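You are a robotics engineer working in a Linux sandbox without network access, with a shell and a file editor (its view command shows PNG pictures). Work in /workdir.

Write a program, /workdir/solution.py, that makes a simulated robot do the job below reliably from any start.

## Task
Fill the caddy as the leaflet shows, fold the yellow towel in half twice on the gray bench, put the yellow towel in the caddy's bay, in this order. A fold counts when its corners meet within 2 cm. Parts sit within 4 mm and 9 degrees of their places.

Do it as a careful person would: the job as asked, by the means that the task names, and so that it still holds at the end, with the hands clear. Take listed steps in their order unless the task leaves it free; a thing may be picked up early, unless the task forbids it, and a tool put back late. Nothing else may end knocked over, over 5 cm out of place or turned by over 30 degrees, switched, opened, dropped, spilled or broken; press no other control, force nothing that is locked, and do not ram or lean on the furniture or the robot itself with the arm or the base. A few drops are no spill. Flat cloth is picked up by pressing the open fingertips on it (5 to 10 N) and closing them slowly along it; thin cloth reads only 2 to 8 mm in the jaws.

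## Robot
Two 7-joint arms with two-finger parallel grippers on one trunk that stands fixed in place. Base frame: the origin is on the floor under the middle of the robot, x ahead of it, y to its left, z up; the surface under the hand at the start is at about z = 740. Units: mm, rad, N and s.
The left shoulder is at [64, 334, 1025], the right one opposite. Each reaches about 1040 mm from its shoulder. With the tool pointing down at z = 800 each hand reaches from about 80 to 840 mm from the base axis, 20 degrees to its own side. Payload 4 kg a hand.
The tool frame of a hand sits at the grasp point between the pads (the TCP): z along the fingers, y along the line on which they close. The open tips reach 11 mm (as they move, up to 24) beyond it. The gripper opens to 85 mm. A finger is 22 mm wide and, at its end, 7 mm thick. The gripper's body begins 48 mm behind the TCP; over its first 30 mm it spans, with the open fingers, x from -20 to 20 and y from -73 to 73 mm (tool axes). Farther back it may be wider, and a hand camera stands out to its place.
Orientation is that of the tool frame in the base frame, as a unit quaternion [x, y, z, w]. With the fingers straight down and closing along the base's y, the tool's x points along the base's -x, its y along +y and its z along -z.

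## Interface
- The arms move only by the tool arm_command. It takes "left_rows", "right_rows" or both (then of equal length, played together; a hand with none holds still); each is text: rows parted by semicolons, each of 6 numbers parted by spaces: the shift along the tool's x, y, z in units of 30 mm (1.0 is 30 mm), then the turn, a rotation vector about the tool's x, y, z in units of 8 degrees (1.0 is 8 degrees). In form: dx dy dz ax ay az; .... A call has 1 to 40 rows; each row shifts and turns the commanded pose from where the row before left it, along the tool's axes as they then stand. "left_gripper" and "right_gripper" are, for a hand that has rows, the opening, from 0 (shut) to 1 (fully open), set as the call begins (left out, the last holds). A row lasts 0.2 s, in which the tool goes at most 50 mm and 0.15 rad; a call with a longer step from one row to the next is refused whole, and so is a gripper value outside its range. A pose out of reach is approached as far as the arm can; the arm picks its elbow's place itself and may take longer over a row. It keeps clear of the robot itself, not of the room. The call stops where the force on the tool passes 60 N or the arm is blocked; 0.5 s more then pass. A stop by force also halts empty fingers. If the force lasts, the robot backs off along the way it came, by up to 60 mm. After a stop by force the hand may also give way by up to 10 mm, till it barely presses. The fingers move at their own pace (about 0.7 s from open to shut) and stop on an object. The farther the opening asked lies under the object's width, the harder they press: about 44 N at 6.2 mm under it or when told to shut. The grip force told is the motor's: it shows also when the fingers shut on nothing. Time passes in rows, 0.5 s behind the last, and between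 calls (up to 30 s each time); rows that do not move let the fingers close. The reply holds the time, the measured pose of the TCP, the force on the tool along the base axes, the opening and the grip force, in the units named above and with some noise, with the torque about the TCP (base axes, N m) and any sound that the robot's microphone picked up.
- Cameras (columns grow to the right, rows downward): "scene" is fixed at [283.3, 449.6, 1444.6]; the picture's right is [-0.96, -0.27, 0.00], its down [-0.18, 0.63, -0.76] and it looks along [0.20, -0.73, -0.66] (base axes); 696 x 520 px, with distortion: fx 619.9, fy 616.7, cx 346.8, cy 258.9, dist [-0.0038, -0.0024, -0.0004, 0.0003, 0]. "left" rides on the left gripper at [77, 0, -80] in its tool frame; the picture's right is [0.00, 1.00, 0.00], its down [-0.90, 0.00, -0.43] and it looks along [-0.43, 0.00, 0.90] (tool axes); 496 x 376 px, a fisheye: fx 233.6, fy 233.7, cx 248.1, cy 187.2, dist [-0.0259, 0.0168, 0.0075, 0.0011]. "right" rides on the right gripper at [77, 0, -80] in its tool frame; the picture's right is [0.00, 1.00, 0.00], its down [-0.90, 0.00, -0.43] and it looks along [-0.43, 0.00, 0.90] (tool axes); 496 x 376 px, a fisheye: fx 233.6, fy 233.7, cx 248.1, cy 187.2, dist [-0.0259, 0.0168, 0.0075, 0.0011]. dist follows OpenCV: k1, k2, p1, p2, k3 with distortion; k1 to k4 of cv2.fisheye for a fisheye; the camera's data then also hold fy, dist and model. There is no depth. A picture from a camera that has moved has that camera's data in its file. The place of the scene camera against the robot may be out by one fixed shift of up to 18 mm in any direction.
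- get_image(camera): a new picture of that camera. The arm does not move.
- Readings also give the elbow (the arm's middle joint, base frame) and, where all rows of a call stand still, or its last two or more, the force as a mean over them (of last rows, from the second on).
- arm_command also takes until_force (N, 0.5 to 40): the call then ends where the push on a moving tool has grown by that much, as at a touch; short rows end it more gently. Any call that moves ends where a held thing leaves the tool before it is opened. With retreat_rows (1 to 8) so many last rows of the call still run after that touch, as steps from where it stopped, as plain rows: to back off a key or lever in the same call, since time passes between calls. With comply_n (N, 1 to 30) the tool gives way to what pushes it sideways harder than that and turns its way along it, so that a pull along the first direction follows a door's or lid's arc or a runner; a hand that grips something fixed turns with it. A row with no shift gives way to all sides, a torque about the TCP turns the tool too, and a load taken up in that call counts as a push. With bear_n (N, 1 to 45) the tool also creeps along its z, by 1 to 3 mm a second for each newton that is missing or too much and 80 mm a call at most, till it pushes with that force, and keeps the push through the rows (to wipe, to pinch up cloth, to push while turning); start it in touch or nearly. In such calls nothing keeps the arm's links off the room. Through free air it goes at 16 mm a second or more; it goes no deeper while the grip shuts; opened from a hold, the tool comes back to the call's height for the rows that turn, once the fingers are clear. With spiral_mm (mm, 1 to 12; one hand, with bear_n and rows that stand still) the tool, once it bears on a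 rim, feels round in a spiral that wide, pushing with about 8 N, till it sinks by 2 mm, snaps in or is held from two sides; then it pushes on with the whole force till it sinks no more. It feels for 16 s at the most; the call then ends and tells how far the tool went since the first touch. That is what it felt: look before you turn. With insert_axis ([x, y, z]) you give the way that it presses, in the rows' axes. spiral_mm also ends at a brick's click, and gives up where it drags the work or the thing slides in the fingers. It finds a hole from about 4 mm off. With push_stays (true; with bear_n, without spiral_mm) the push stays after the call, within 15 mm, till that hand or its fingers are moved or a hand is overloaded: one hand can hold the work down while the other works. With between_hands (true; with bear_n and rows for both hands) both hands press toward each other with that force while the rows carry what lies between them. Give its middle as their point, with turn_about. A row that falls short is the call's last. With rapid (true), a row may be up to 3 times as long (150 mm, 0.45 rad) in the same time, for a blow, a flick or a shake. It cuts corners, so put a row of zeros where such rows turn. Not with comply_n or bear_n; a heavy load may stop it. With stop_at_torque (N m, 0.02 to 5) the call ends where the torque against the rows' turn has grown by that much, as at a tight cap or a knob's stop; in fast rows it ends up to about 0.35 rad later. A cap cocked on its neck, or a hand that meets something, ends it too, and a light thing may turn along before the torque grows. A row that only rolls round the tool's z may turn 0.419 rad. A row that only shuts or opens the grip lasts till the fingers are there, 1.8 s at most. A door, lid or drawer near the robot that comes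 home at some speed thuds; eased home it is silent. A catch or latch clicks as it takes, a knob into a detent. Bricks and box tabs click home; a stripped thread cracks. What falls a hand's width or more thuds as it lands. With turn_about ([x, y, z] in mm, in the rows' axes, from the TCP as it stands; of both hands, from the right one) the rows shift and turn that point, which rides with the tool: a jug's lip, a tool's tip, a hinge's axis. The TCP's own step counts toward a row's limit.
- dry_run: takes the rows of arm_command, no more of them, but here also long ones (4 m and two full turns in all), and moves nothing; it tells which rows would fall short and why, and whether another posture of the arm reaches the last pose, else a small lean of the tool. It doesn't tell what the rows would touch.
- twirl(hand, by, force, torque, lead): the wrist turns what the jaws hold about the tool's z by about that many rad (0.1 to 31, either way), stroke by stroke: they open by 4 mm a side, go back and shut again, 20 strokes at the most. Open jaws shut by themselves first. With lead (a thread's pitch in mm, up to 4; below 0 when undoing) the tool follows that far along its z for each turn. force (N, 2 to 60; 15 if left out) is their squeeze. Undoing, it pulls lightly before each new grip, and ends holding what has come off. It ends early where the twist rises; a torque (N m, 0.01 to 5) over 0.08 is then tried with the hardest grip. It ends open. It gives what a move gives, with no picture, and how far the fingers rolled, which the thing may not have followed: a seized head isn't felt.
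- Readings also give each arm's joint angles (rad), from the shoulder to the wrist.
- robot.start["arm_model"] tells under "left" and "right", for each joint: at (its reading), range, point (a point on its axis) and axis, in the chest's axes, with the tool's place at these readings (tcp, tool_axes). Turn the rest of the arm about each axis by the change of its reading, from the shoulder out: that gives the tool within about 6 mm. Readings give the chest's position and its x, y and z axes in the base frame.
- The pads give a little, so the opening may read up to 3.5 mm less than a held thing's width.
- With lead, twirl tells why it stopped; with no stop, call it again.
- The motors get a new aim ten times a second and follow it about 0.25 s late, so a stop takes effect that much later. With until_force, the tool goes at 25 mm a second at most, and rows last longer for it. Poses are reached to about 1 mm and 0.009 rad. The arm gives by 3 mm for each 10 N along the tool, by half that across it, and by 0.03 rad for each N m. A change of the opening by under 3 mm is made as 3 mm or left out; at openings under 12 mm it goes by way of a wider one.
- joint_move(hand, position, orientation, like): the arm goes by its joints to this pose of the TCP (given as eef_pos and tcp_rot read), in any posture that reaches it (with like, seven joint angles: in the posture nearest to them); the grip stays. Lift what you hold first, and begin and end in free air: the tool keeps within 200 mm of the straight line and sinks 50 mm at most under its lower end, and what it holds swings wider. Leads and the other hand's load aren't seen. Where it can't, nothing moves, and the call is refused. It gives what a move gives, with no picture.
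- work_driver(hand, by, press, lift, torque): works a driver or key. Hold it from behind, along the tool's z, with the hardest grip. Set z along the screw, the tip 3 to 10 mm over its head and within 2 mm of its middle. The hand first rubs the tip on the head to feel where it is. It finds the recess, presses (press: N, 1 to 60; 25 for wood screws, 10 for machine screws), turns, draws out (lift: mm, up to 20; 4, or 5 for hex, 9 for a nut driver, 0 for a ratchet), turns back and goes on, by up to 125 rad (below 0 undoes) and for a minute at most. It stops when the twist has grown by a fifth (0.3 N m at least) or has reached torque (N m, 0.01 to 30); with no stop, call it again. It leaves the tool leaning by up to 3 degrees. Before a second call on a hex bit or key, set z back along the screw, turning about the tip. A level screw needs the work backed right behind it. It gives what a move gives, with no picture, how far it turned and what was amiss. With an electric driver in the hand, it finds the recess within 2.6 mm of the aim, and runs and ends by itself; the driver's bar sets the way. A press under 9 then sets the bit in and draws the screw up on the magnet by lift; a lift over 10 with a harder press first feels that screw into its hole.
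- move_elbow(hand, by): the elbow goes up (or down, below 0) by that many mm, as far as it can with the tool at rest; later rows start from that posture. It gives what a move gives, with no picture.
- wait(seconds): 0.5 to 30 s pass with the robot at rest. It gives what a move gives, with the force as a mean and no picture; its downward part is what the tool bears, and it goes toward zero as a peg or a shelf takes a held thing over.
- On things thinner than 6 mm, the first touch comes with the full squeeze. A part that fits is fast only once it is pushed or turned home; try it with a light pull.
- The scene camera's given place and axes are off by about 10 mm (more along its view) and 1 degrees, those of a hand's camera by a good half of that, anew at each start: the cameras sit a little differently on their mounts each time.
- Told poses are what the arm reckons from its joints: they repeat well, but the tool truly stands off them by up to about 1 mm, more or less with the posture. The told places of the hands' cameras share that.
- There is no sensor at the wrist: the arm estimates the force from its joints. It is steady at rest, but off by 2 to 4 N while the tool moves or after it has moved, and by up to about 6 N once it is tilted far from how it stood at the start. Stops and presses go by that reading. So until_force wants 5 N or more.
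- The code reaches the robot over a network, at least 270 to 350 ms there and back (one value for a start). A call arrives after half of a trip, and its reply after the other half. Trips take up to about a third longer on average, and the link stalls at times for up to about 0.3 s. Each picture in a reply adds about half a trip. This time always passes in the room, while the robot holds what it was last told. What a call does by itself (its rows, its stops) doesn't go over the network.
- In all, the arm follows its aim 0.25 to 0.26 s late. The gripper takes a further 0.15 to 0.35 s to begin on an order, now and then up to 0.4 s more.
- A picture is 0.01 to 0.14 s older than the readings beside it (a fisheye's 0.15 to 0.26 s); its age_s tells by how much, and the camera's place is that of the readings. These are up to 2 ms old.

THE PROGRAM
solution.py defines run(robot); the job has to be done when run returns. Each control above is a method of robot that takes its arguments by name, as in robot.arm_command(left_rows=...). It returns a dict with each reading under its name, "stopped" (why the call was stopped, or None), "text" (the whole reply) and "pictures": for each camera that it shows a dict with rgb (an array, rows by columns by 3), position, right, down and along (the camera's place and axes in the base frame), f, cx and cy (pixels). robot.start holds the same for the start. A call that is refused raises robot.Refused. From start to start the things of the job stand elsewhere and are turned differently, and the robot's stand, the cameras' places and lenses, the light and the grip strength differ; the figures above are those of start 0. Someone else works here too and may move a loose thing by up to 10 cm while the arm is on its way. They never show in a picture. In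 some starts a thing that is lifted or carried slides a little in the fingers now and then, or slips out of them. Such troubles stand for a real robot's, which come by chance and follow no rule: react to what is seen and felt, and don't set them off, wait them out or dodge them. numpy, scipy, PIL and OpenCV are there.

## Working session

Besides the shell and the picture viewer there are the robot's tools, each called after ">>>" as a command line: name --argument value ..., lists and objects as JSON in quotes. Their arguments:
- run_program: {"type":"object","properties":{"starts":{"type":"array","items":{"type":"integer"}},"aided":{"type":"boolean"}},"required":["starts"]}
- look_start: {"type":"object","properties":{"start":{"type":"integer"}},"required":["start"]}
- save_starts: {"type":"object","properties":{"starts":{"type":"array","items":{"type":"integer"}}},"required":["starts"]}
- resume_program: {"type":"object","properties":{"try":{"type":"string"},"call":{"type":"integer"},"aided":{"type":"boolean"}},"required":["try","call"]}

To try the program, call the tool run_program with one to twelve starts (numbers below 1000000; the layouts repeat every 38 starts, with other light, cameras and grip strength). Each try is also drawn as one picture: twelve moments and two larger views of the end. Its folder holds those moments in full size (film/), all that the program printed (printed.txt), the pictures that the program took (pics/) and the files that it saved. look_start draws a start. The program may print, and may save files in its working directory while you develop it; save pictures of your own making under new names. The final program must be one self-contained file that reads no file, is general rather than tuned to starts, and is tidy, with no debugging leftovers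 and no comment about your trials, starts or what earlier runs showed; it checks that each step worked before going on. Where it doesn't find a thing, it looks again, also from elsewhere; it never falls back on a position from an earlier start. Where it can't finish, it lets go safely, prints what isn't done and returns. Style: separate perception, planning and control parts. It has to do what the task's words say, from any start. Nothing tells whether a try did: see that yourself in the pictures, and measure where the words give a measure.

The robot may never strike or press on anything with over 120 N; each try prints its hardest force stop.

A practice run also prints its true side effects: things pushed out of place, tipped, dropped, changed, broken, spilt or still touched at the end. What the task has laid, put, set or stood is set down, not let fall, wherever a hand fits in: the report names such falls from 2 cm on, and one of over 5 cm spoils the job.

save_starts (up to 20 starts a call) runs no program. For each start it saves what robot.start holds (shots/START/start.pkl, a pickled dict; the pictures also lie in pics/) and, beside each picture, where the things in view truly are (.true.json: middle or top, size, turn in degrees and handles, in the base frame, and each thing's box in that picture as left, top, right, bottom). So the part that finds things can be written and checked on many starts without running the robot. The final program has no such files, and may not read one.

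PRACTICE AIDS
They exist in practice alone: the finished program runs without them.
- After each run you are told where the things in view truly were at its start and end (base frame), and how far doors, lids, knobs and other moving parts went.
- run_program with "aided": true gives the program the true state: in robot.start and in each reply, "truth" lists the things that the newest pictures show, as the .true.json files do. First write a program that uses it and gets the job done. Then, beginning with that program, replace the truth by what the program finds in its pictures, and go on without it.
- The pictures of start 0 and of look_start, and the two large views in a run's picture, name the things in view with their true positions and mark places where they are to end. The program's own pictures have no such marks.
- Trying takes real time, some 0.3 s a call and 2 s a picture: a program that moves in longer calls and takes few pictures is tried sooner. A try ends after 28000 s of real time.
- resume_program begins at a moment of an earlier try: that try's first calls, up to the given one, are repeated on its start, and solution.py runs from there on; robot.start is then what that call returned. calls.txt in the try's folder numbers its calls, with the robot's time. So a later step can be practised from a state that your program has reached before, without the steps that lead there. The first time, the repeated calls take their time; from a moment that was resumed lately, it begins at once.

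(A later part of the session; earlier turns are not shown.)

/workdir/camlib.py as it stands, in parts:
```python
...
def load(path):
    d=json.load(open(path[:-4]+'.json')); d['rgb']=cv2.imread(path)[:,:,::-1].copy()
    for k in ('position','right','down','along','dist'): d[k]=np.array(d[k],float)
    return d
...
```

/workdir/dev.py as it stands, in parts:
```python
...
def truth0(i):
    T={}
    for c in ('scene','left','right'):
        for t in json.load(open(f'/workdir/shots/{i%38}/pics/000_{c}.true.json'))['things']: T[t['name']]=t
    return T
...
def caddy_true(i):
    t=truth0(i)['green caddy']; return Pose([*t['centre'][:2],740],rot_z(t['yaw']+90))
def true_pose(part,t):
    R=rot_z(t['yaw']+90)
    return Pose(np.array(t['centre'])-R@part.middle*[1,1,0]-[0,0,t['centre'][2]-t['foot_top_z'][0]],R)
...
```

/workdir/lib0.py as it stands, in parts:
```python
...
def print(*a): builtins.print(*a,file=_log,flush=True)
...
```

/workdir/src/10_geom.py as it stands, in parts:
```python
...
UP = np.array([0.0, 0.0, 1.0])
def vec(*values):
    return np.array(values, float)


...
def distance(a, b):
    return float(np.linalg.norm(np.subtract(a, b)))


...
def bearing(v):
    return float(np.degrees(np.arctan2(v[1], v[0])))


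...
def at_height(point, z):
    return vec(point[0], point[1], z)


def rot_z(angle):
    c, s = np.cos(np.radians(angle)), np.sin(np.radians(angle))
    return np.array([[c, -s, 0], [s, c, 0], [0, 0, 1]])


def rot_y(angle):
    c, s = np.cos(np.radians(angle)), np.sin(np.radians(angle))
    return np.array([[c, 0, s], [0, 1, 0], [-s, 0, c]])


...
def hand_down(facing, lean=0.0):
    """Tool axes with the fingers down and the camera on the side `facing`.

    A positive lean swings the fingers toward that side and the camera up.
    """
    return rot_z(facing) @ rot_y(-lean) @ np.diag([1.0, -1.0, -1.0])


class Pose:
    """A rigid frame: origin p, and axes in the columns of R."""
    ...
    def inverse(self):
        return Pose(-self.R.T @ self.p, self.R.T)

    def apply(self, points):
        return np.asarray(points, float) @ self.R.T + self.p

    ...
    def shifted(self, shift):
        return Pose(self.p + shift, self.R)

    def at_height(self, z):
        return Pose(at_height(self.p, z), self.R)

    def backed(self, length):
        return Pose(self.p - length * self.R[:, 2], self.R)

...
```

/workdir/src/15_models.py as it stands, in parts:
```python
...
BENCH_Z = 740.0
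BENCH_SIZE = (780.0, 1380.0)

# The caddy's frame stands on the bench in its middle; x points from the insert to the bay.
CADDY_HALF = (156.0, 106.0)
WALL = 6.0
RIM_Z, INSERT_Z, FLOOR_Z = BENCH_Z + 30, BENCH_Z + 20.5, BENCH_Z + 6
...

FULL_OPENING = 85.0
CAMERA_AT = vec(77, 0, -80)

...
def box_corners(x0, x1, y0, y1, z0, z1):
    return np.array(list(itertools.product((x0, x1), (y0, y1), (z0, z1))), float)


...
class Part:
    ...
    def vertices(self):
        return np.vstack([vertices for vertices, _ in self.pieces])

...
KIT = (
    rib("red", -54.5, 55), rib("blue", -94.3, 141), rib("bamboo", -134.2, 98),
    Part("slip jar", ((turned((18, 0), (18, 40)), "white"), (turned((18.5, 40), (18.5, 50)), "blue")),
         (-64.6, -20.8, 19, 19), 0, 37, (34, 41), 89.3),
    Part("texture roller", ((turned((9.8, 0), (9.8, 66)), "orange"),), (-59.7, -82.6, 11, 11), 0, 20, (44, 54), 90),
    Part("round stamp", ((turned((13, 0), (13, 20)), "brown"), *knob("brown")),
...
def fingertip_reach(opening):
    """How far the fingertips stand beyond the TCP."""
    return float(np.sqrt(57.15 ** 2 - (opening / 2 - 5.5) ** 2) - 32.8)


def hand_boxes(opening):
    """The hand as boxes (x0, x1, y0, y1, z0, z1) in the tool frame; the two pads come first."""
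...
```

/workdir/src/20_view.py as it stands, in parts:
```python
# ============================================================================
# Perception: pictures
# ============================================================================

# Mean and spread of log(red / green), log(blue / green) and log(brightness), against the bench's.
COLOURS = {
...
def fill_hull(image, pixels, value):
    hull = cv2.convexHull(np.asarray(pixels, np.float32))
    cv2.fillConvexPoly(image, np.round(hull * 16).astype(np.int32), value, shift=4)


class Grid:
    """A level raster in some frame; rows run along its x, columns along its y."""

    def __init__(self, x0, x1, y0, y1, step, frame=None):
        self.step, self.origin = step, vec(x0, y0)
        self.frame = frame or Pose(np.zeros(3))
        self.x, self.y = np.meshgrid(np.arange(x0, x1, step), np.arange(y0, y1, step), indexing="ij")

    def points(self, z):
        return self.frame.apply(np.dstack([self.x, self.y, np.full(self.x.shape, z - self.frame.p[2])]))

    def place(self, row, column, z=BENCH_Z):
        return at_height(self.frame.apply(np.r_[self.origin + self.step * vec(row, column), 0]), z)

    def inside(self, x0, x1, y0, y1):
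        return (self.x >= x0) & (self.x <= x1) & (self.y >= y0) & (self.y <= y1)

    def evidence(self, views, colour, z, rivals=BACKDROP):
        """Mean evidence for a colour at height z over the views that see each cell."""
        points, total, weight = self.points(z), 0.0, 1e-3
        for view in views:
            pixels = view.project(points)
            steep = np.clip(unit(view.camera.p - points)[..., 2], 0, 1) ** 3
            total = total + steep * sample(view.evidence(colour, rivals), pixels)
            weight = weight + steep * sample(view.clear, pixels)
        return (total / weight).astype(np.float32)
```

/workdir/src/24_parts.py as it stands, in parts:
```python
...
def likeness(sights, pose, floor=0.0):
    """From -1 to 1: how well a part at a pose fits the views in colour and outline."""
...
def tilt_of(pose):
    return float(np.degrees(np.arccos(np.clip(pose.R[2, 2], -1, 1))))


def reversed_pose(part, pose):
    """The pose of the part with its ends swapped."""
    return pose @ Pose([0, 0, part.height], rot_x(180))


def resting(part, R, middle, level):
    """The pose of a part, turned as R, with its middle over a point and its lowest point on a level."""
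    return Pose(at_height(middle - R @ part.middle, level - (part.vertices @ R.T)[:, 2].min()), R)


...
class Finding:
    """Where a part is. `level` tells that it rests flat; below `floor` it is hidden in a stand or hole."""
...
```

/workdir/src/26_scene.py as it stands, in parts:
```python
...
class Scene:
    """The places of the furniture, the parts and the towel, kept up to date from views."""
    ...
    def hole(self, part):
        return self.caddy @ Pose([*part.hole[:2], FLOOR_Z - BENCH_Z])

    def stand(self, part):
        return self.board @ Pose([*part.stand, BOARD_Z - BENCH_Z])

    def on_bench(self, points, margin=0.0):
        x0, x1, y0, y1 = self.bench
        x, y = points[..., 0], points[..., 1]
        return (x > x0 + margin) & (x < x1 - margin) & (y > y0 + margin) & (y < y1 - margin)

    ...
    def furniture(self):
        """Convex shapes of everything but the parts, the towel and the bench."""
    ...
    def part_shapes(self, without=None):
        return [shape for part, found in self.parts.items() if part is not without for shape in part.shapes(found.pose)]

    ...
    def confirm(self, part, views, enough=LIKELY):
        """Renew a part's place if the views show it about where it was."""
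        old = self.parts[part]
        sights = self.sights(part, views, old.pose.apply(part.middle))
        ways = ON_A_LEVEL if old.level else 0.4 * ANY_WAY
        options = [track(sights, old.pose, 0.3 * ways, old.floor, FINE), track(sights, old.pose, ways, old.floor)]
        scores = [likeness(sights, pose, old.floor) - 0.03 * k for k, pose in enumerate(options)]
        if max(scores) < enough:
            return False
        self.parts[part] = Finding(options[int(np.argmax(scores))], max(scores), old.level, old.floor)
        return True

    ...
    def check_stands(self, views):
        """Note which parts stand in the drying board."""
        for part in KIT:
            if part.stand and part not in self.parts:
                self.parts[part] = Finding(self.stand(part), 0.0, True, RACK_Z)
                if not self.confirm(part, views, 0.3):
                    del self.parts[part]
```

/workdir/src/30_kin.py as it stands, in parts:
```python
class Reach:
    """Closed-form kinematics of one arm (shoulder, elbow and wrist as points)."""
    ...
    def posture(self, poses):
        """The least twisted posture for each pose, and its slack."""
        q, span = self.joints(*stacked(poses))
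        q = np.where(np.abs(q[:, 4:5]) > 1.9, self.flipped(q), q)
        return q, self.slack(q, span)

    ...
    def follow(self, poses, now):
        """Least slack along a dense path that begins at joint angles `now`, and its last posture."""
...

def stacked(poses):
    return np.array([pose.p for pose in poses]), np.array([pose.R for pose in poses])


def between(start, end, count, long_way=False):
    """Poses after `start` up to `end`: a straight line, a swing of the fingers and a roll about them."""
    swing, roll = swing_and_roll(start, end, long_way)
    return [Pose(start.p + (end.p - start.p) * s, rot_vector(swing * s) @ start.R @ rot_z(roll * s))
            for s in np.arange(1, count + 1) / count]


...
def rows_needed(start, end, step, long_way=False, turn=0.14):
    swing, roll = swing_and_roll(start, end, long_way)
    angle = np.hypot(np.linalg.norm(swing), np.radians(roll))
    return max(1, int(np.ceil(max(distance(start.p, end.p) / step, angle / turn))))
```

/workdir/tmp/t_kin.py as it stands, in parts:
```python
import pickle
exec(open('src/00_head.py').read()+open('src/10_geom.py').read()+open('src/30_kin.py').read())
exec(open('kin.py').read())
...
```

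```bash
cd /workdir; python3 - <<'E'
s=open('src/26_scene.py').read()
s=s.replace("scores = [likeness(sights, pose, old.floor) - 0.03 * k for k, pose in enumerate(options)]","scores = [likeness(sights, pose, old.floor) - 0.02 * min(distance(pose.p, old.pose.p), 4) for pose in options]")
s=s.replace('''                    del self.parts[part]
''','''                    del self.parts[part]
                elif part.mark != "bamboo":
                    self.board = self.board.shifted(self.parts[part].pose.p - self.stand(part).p)
''')
s=s.replace("Note which parts stand in the drying board.","Note which parts stand in the drying board, and set the board's place by the plainest of them.")
open('src/26_scene.py','w').write(s)

s=open('src/30_kin.py').read()
s='''# ============================================================================
# Planning: the arm's reach
# ============================================================================

'''+s
s=s.replace('''

def stacked(poses):''','''
    def way(self, start, goals, now, step=48.0):
        """A dense path through poses that rolls the wrist the way it has room for, and its least slack."""
        path, least = [], np.inf
        for goal in goals:
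            legs = [between(start, goal, rows_needed(start, goal, step, way), way) for way in (False, True)]
            outcomes = [self.follow(leg, now) for leg in legs]
            way = int(outcomes[0][0] < 0.05 and outcomes[1][0] > outcomes[0][0] + 0.1)
            path += legs[way]
            start, now, least = goal, outcomes[way][1], min(least, outcomes[way][0])
        return path, least


def stacked(poses):''')
open('src/30_kin.py','w').write(s)
E
cat > src/32_room.py <<'E'
# ============================================================================
# Planning: room for the hand
# ============================================================================

def box_surface(box, spacing):
    axes = [np.linspace(low, high, int(np.ceil((high - low) / spacing)) + 1) for low, high in np.reshape(box, (3, 2))]
    points = np.stack(np.meshgrid(*axes, indexing="ij"), axis=-1)
    shell = np.ones(points.shape[:3], bool)
    shell[1:-1, 1:-1, 1:-1] = False
    return points[shell]


@lru_cache(maxsize=None)
def hand_points(opening):
    """Points on the fingers and on the rest of the hand, in the tool frame."""
    boxes = hand_boxes(opening)
    return (np.vstack([box_surface(box, 6) for box in boxes[:4]]),
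            np.vstack([box_surface(box, 12) for box in boxes[4:]]))


class Relief:
    """The heights of all things on the bench, widened by several margins. What stays above it is free."""

    MARGINS = (1.0, 4.0, 8.0, 14.0)

    def __init__(self, scene, without=None, towel=True):
        self.grid = Grid(0, 1300, -1200, 800, 2.0)
        top = np.full(self.grid.x.shape, BENCH_Z, np.float32)
        for shape in sorted(scene.furniture() + scene.part_shapes(without), key=lambda shape: shape[:, 2].max()):
            fill_hull(top, ((shape[:, :2] - self.grid.origin) / 2)[:, ::-1], float(shape[:, 2].max()))
        if towel:
            cloth = np.zeros_like(top)
            cloth[self.cells(scene.towel)] = scene.towel[:, 2]
            top = np.maximum(top, cv2.dilate(cloth, np.ones((3, 3))))
        top[(self.grid.x > scene.bench[1]) | (self.grid.y < scene.bench[2])] = WALL_TOP
        self.tops = [cv2.dilate(top, disc(margin / 2)) for margin in self.MARGINS]

    def cells(self, points):
        index = np.clip(np.round((points[..., :2] - self.grid.origin) / 2), 0, np.subtract(self.grid.x.shape, 1))
        return tuple(np.moveaxis(index.astype(int), -1, 0))

    def rise(self, poses, points):
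        """For each margin and pose: how far points that ride on the pose must go up to be free."""
        p, R = stacked(poses)
        placed = points @ R.transpose(0, 2, 1) + p[:, None]
        cells = self.cells(placed)
        return np.array([(top[cells] - placed[..., 2]).max(axis=1) for top in self.tops])

    def free_spot(self, scene, near, room=90.0):
        """A point of the bare bench near another, with room round it."""
        bare = (self.tops[0] <= BENCH_Z) & scene.on_bench(self.grid.points(BENCH_Z))
        around = 2 * cv2.distanceTransform(np.uint8(bare), cv2.DIST_L2, 3)
        score = np.minimum(around, room) - 0.15 * np.hypot(self.grid.x - near[0], self.grid.y - near[1])
        return self.grid.place(*np.unravel_index(score.argmax(), score.shape))


def route(reach, relief, start, goal, now, opening, load=None):
    """A path up, across and down to a goal that keeps the hand and its load over everything, and its slack."""
    points = np.vstack([*hand_points(round(opening)), *([] if load is None else [load])])
    height = min(start.p[2], goal.p[2])
    for _ in range(3):
        stops = [pose.at_height(max(pose.p[2], height)) for pose in (start, goal)]
        across = [stops[0]] + reach.way(stops[0], stops[1:], now, 20.0)[0]
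        rise = relief.rise(across, points)[-1] + 12
        if rise.max() < 1:
            break
        height = min(max(pose.p[2] + lift for pose, lift in zip(across, rise) if lift > 0), HIGHEST)
    stops = [pose.at_height(max(pose.p[2], height)) for pose in (start, goal)] + [goal]
    if stops[0].p[2] < start.p[2] + 1:
        stops = stops[1:]
    return reach.way(start, stops, now)


E
cat > src/34_grips.py <<'E'
# ============================================================================
# Planning: how to take a part and put it somewhere
# ============================================================================

MARGIN_COSTS = np.array([5.0, 2.0, 0.6, 0.0])


@dataclass
class Grip:
    """A way to hold a part: the tool's pose in the part's frame, and the jaws' openings."""
    tool: Pose
    width: float
    opening: float
    cost: float = 0.0

    @property
    def release(self):
        return min(self.width + 12, FULL_OPENING)


@dataclass
class Transfer:
    """A grip on a part that is at `start` and is to go to `target`."""
    grip: Grip
    start: Pose
    target: Pose
    cost: float


def grips(part, pose):
    """Grips with the fingers across the part and pointing down, more or less."""
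    upward = pose.R[2]
    if part.is_blade:
        sides = [(spin, part.grip_width, part.grip_heights) for spin in (90, -90)]
        if abs(upward[0]) > 0.9:
            sides = [(spin, BLADE_LENGTH, (12,)) for spin in (0, 180)]
    else:
        spins = range(0, 360, 15) if abs(upward[2]) > 0.95 else bearing(upward) + vec(0, 180)
        sides = [(spin, part.grip_width, part.grip_heights) for spin in spins]
    for spin, width, heights in sides:
        for lean in range(-180, 180, 15 if len(sides) > 4 else 5):
            R = hand_down(spin, lean)
            if (pose.R @ R)[2, 2] < -0.5:
                for height, extra in itertools.product(heights, (22, 10)):
                    tool = Pose(height * UP, R).backed(fingertip_reach(width) - 11)
                    yield Grip(tool, width, min(width + extra, FULL_OPENING), 0.8 * (extra < 20))


def posture_cost(reach, poses):
    """How awkward tool poses are for the arm; infinite out of its reach."""
    q, slack = reach.posture(poses)
    R = stacked(poses)[1]
    lean, camera_low = np.arccos(np.clip(-R[:, 2, 2], -1, 1)), np.maximum(-R[:, 2, 0], 0)
    cost = (4 * np.maximum(0.5 - slack, 0) + 1.5 * lean ** 2 + camera_low + 0.4 * np.abs(q[:, 4])
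            + 0.12 * q[:, 6] ** 2 + 4 * np.maximum(0.45 - np.abs(q[:, 5]), 0))
    return np.where(slack > 0.04, cost, np.inf), q


def room_cost(reliefs, poses, opening, width):
    """How tight tool poses are; infinite where the hand would touch. The fingers may go round the part."""
    fingers, body = hand_points(opening)
    fingers = np.vstack([fingers, hand_points(width)[0]])
    free = (reliefs[0].rise(poses, fingers) < -0.9) & (reliefs[1].rise(poses, body) < -5)
    return np.where(free, MARGIN_COSTS[:, None], np.inf).min(axis=0)


def raised_off_floor(grip, part, pose):
    """The grip with the fingertips kept over what the part rests on; None if too little of it is then held."""
    tool, floor = pose @ grip.tool, pose.apply(part.vertices)[:, 2].min()
    lowest = tool.apply(box_corners(*hand_boxes(grip.width)[0]))[:, 2].min()
    lift = max(floor + 1.5 - lowest, 0)
    bite = tool.apply(vec(0, 0, fingertip_reach(grip.width) - 11))[2] - lowest - lift
    if bite < 1.4:
        return None
    tool = pose.inverse() @ tool.shifted(lift * UP)
    return Grip(tool, grip.width, grip.opening, grip.cost + 0.3 * max(7 - bite, 0))


def feasible_grips(reach, reliefs, part, pose):
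    """The best grips of each kind that the arm can take, each with its cost and joint angles."""
    options = [raised_off_floor(grip, part, pose) for grip in grips(part, pose)]
    kinds = {}
    for grip in filter(None, options):
        kinds.setdefault((grip.opening, grip.width), []).append(grip)
    found = []
    for (opening, width), kind in kinds.items():
        poses = [pose @ grip.tool for grip in kind]
        cost, q = posture_cost(reach, poses)
        cost = cost + room_cost(reliefs, poses, opening, width) + [grip.cost for grip in kind]
        found += [entry for entry in zip(cost, kind, q) if np.isfinite(entry[0])]
    return sorted(found, key=lambda entry: entry[0])


def plan_transfer(reach, scene, part, targets):
    """The cheapest way to take a part from where it is to one of the target poses, or None."""
    reliefs = Relief(scene, without=part), Relief(scene)
    pose, best = scene.parts[part].pose, None
    for start in (pose, reversed_pose(part, pose)) if part.is_reversible else (pose,):
        for cost, grip, q in feasible_grips(reach, reliefs, part, start)[:60]:
            if best is not None and cost > best.cost:
                break
            poses = [target @ grip.tool for target in targets]
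            placing, q_placing = posture_cost(reach, poses)
            placing = placing + room_cost(reliefs[:1] * 2, poses, grip.release, grip.width)
            total = cost + placing + 0.25 * np.abs(q_placing - q)[:, 4:].sum(axis=1)
            if total.min() < (np.inf if best is None else best.cost):
                best = Transfer(grip, start, targets[total.argmin()], total.min())
    return best


def spun(pose, turns):
    return [Pose(pose.p, rot_z(angle) @ pose.R) for angle in np.arange(turns) * 360 / turns]


def plan_step(reach, scene, part):
    """A transfer into the part's hole or, failing that, one that leaves it better placed on the bench."""
    direct = plan_transfer(reach, scene, part, spun(scene.hole(part), part.turns or 24))
    if direct is not None:
        return direct
    spot = Relief(scene, without=part).free_spot(scene, HANDY_PLACE)
    for R in (np.eye(3), rot_y(part.lying)):
        aside = plan_transfer(reach, scene, part, spun(resting(part, R, spot, BENCH_Z), 12))
        if aside is not None:
            return aside
    return None


E
python3 - <<'E'
s=open('/workdir/src/15_models.py').read()
s=s.replace("BENCH_SIZE = (780.0, 1380.0)\n","BENCH_SIZE = (780.0, 1380.0)\nWALL_TOP = 1500.0\nHIGHEST = 1150.0               # the hands cross over nothing higher than this\nHANDY_PLACE = vec(500, -560)   # where the right hand works most freely\n")
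s=s.replace("FULL_OPENING = 85.0\n","BLADE_LENGTH = 80.0\nFULL_OPENING = 85.0\n")
open('/workdir/src/15_models.py','w').write(s)
s=open('/workdir/src/20_view.py').read()
s=s.replace('''class Grid:''','''def disc(radius):
    size = 2 * int(radius) + 1
    return cv2.getStructuringElement(cv2.MORPH_ELLIPSE, (size, size))


class Grid:''')
open('/workdir/src/20_view.py','w').write(s)
E
cat > tmp/t9.py <<'E'
import sys,time; sys.path.insert(0,'/workdir')
from dev import *
def true_scene(i):
    T=truth0(i); tb=T['drying board']; b=T.get('gray bench',{'top':[round((tb['centre'][0]+190)/50)*50-15,round((tb['centre'][1]+310)/50)*50-20]})['top']
    sc=Scene((b[0]-390,b[0]+390,b[1]-690,b[1]+690),caddy_true(i),Pose([*tb['centre'][:2],740],rot_z(tb['yaw']+90)),Pose([b[0]+180,b[1],740]))
    for p in KIT:
        t=T.get(p.name)
        if t is None: continue
        if t['tilt']>10: P=resting(p,rot_z(t['yaw'])@rot_y(p.lying),np.array(t['centre']),740 if t['centre'][2]-p.vertices[:,0].max()<744 else 749)
        else: P=true_pose(p,t)
        sc.parts[p]=Finding(P,1,True)
    return sc
def fl(P):
    return f"{bearing(P.R[:,1])+90:.0f}".rjust(4)+f"/{np.degrees(np.arcsin(P.R[2,0])):.0f}"
if __name__=='__main__':
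  for i in map(int,sys.argv[1:]):
    sc=true_scene(i); s=pickle.load(open(f'shots/{i}/start.pkl','rb')); reach=Reach(s['arm_model']['right'],np.array(s['chest position'])); out=[]; t0=time.time()
    for p in KIT:
        if p not in sc.parts: continue
        tr=plan_step(reach,sc,p)
        if tr is None: out.append(p.name+' NONE')
        else:
            aside=distance(tr.target.p,sc.hole(p).p)>1
            if tr.cost>3.5 or aside: out.append(f"{p.name} {sc.parts[p].pose.p[:2].round()} T{tilt_of(tr.start):.0f} {tr.cost:.1f} {fl(tr.start@tr.grip.tool)}>{fl(tr.target@tr.grip.tool)}"+' ASIDE'*aside)
        sc.parts[p]=Finding(sc.hole(p),1,True)
    print(i,f'{time.time()-t0:.1f}s',' | '.join(out))
E
(python3 tmp/t9.py $(seq 0 18) > tmp/o1.txt 2>&1 &  python3 tmp/t9.py $(seq 19 37) > tmp/o2.txt 2>&1; wait); cat tmp/o1.txt tmp/o2.txt
```

```text
0 1.9s texture roller [ 571. -358.] T90 6.3   53/30> -89/-60
1 1.9s 
2 2.5s texture roller [ 463. -730.] T90 5.3   -4/30> 252/-60
3 1.7s slip jar [ 354. -372.] T0 3.9  110/-15>  73/-15
4 2.3s 
5 2.6s bamboo rib [ 543. -580.] T0 3.5  -90/0> -82/0
6 2.2s 
7 2.1s 
8 2.0s blue rib [ 745. -586.] T0 4.2  265/10> 264/10
9 2.2s slip jar [ 525. -648.] T89 6.2    4/-19> -30/70 ASIDE | texture roller [ 344. -392.] T90 6.4   -3/-30>  40/60
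10 2.1s 
11 2.0s 
12 2.6s 
13 2.2s 
14 2.0s 
15 2.1s 
16 2.0s 
17 2.0s 
18 2.3s round stamp [ 617. -696.] T97 0.4  269/3> 270/3 ASIDE
19 2.5s blue rib [ 598. -573.] T0 3.5  -87/0> -82/0 | bamboo rib [ 555. -575.] T0 3.7  -87/0> -82/0 | texture roller [ 495. -453.] T90 5.3    1/35> -67/-55 | round stamp [ 260. -448.] T0 3.6    8/-30> -52/-30
20 2.0s bamboo rib [ 493. -580.] T0 3.7  -90/0> -78/0 | texture roller [ 420. -701.] T90 5.9    0/30> 252/-60
21 2.1s 
22 2.3s texture roller [ 486. -417.] T90 6.2    1/30> -71/-60
23 2.0s 
24 2.3s 
25 2.1s slip jar [ 508. -610.] T89 9.8  184/-34> 123/55
26 2.5s square stamp NONE
27 2.0s slip jar [ 384. -718.] T89 12.1    8/-24> 102/65
28 1.9s round stamp [ 828. -500.] T0 3.8  204/-30> -48/-30 | square stamp [ 602. -384.] T93 6.0  -32/38> -78/-55
29 2.0s 
30 2.3s square stamp [ 613. -528.] T93 4.4   95/-28> -30/65 ASIDE
31 2.8s blue rib [ 548. -541.] T0 3.5   94/-10> 100/-10 | bamboo rib [ 505. -544.] T0 3.8   94/-5> 100/-5 | slip jar [ 455. -687.] T89 4.7    9/-29> -60/60 ASIDE | square stamp [ 198. -506.] T0 3.6  250/-30> -20/-30
32 1.9s round stamp [ 415. -687.] T97 9.1  -33/-17>  39/80
33 2.5s 
34 2.1s square stamp [ 527. -679.] T93 5.7  -81/-18> -30/75 ASIDE
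35 2.5s slip jar [ 543. -659.] T89 5.5    2/-14>  -0/75 ASIDE
36 2.0s 
37 1.9s 
```

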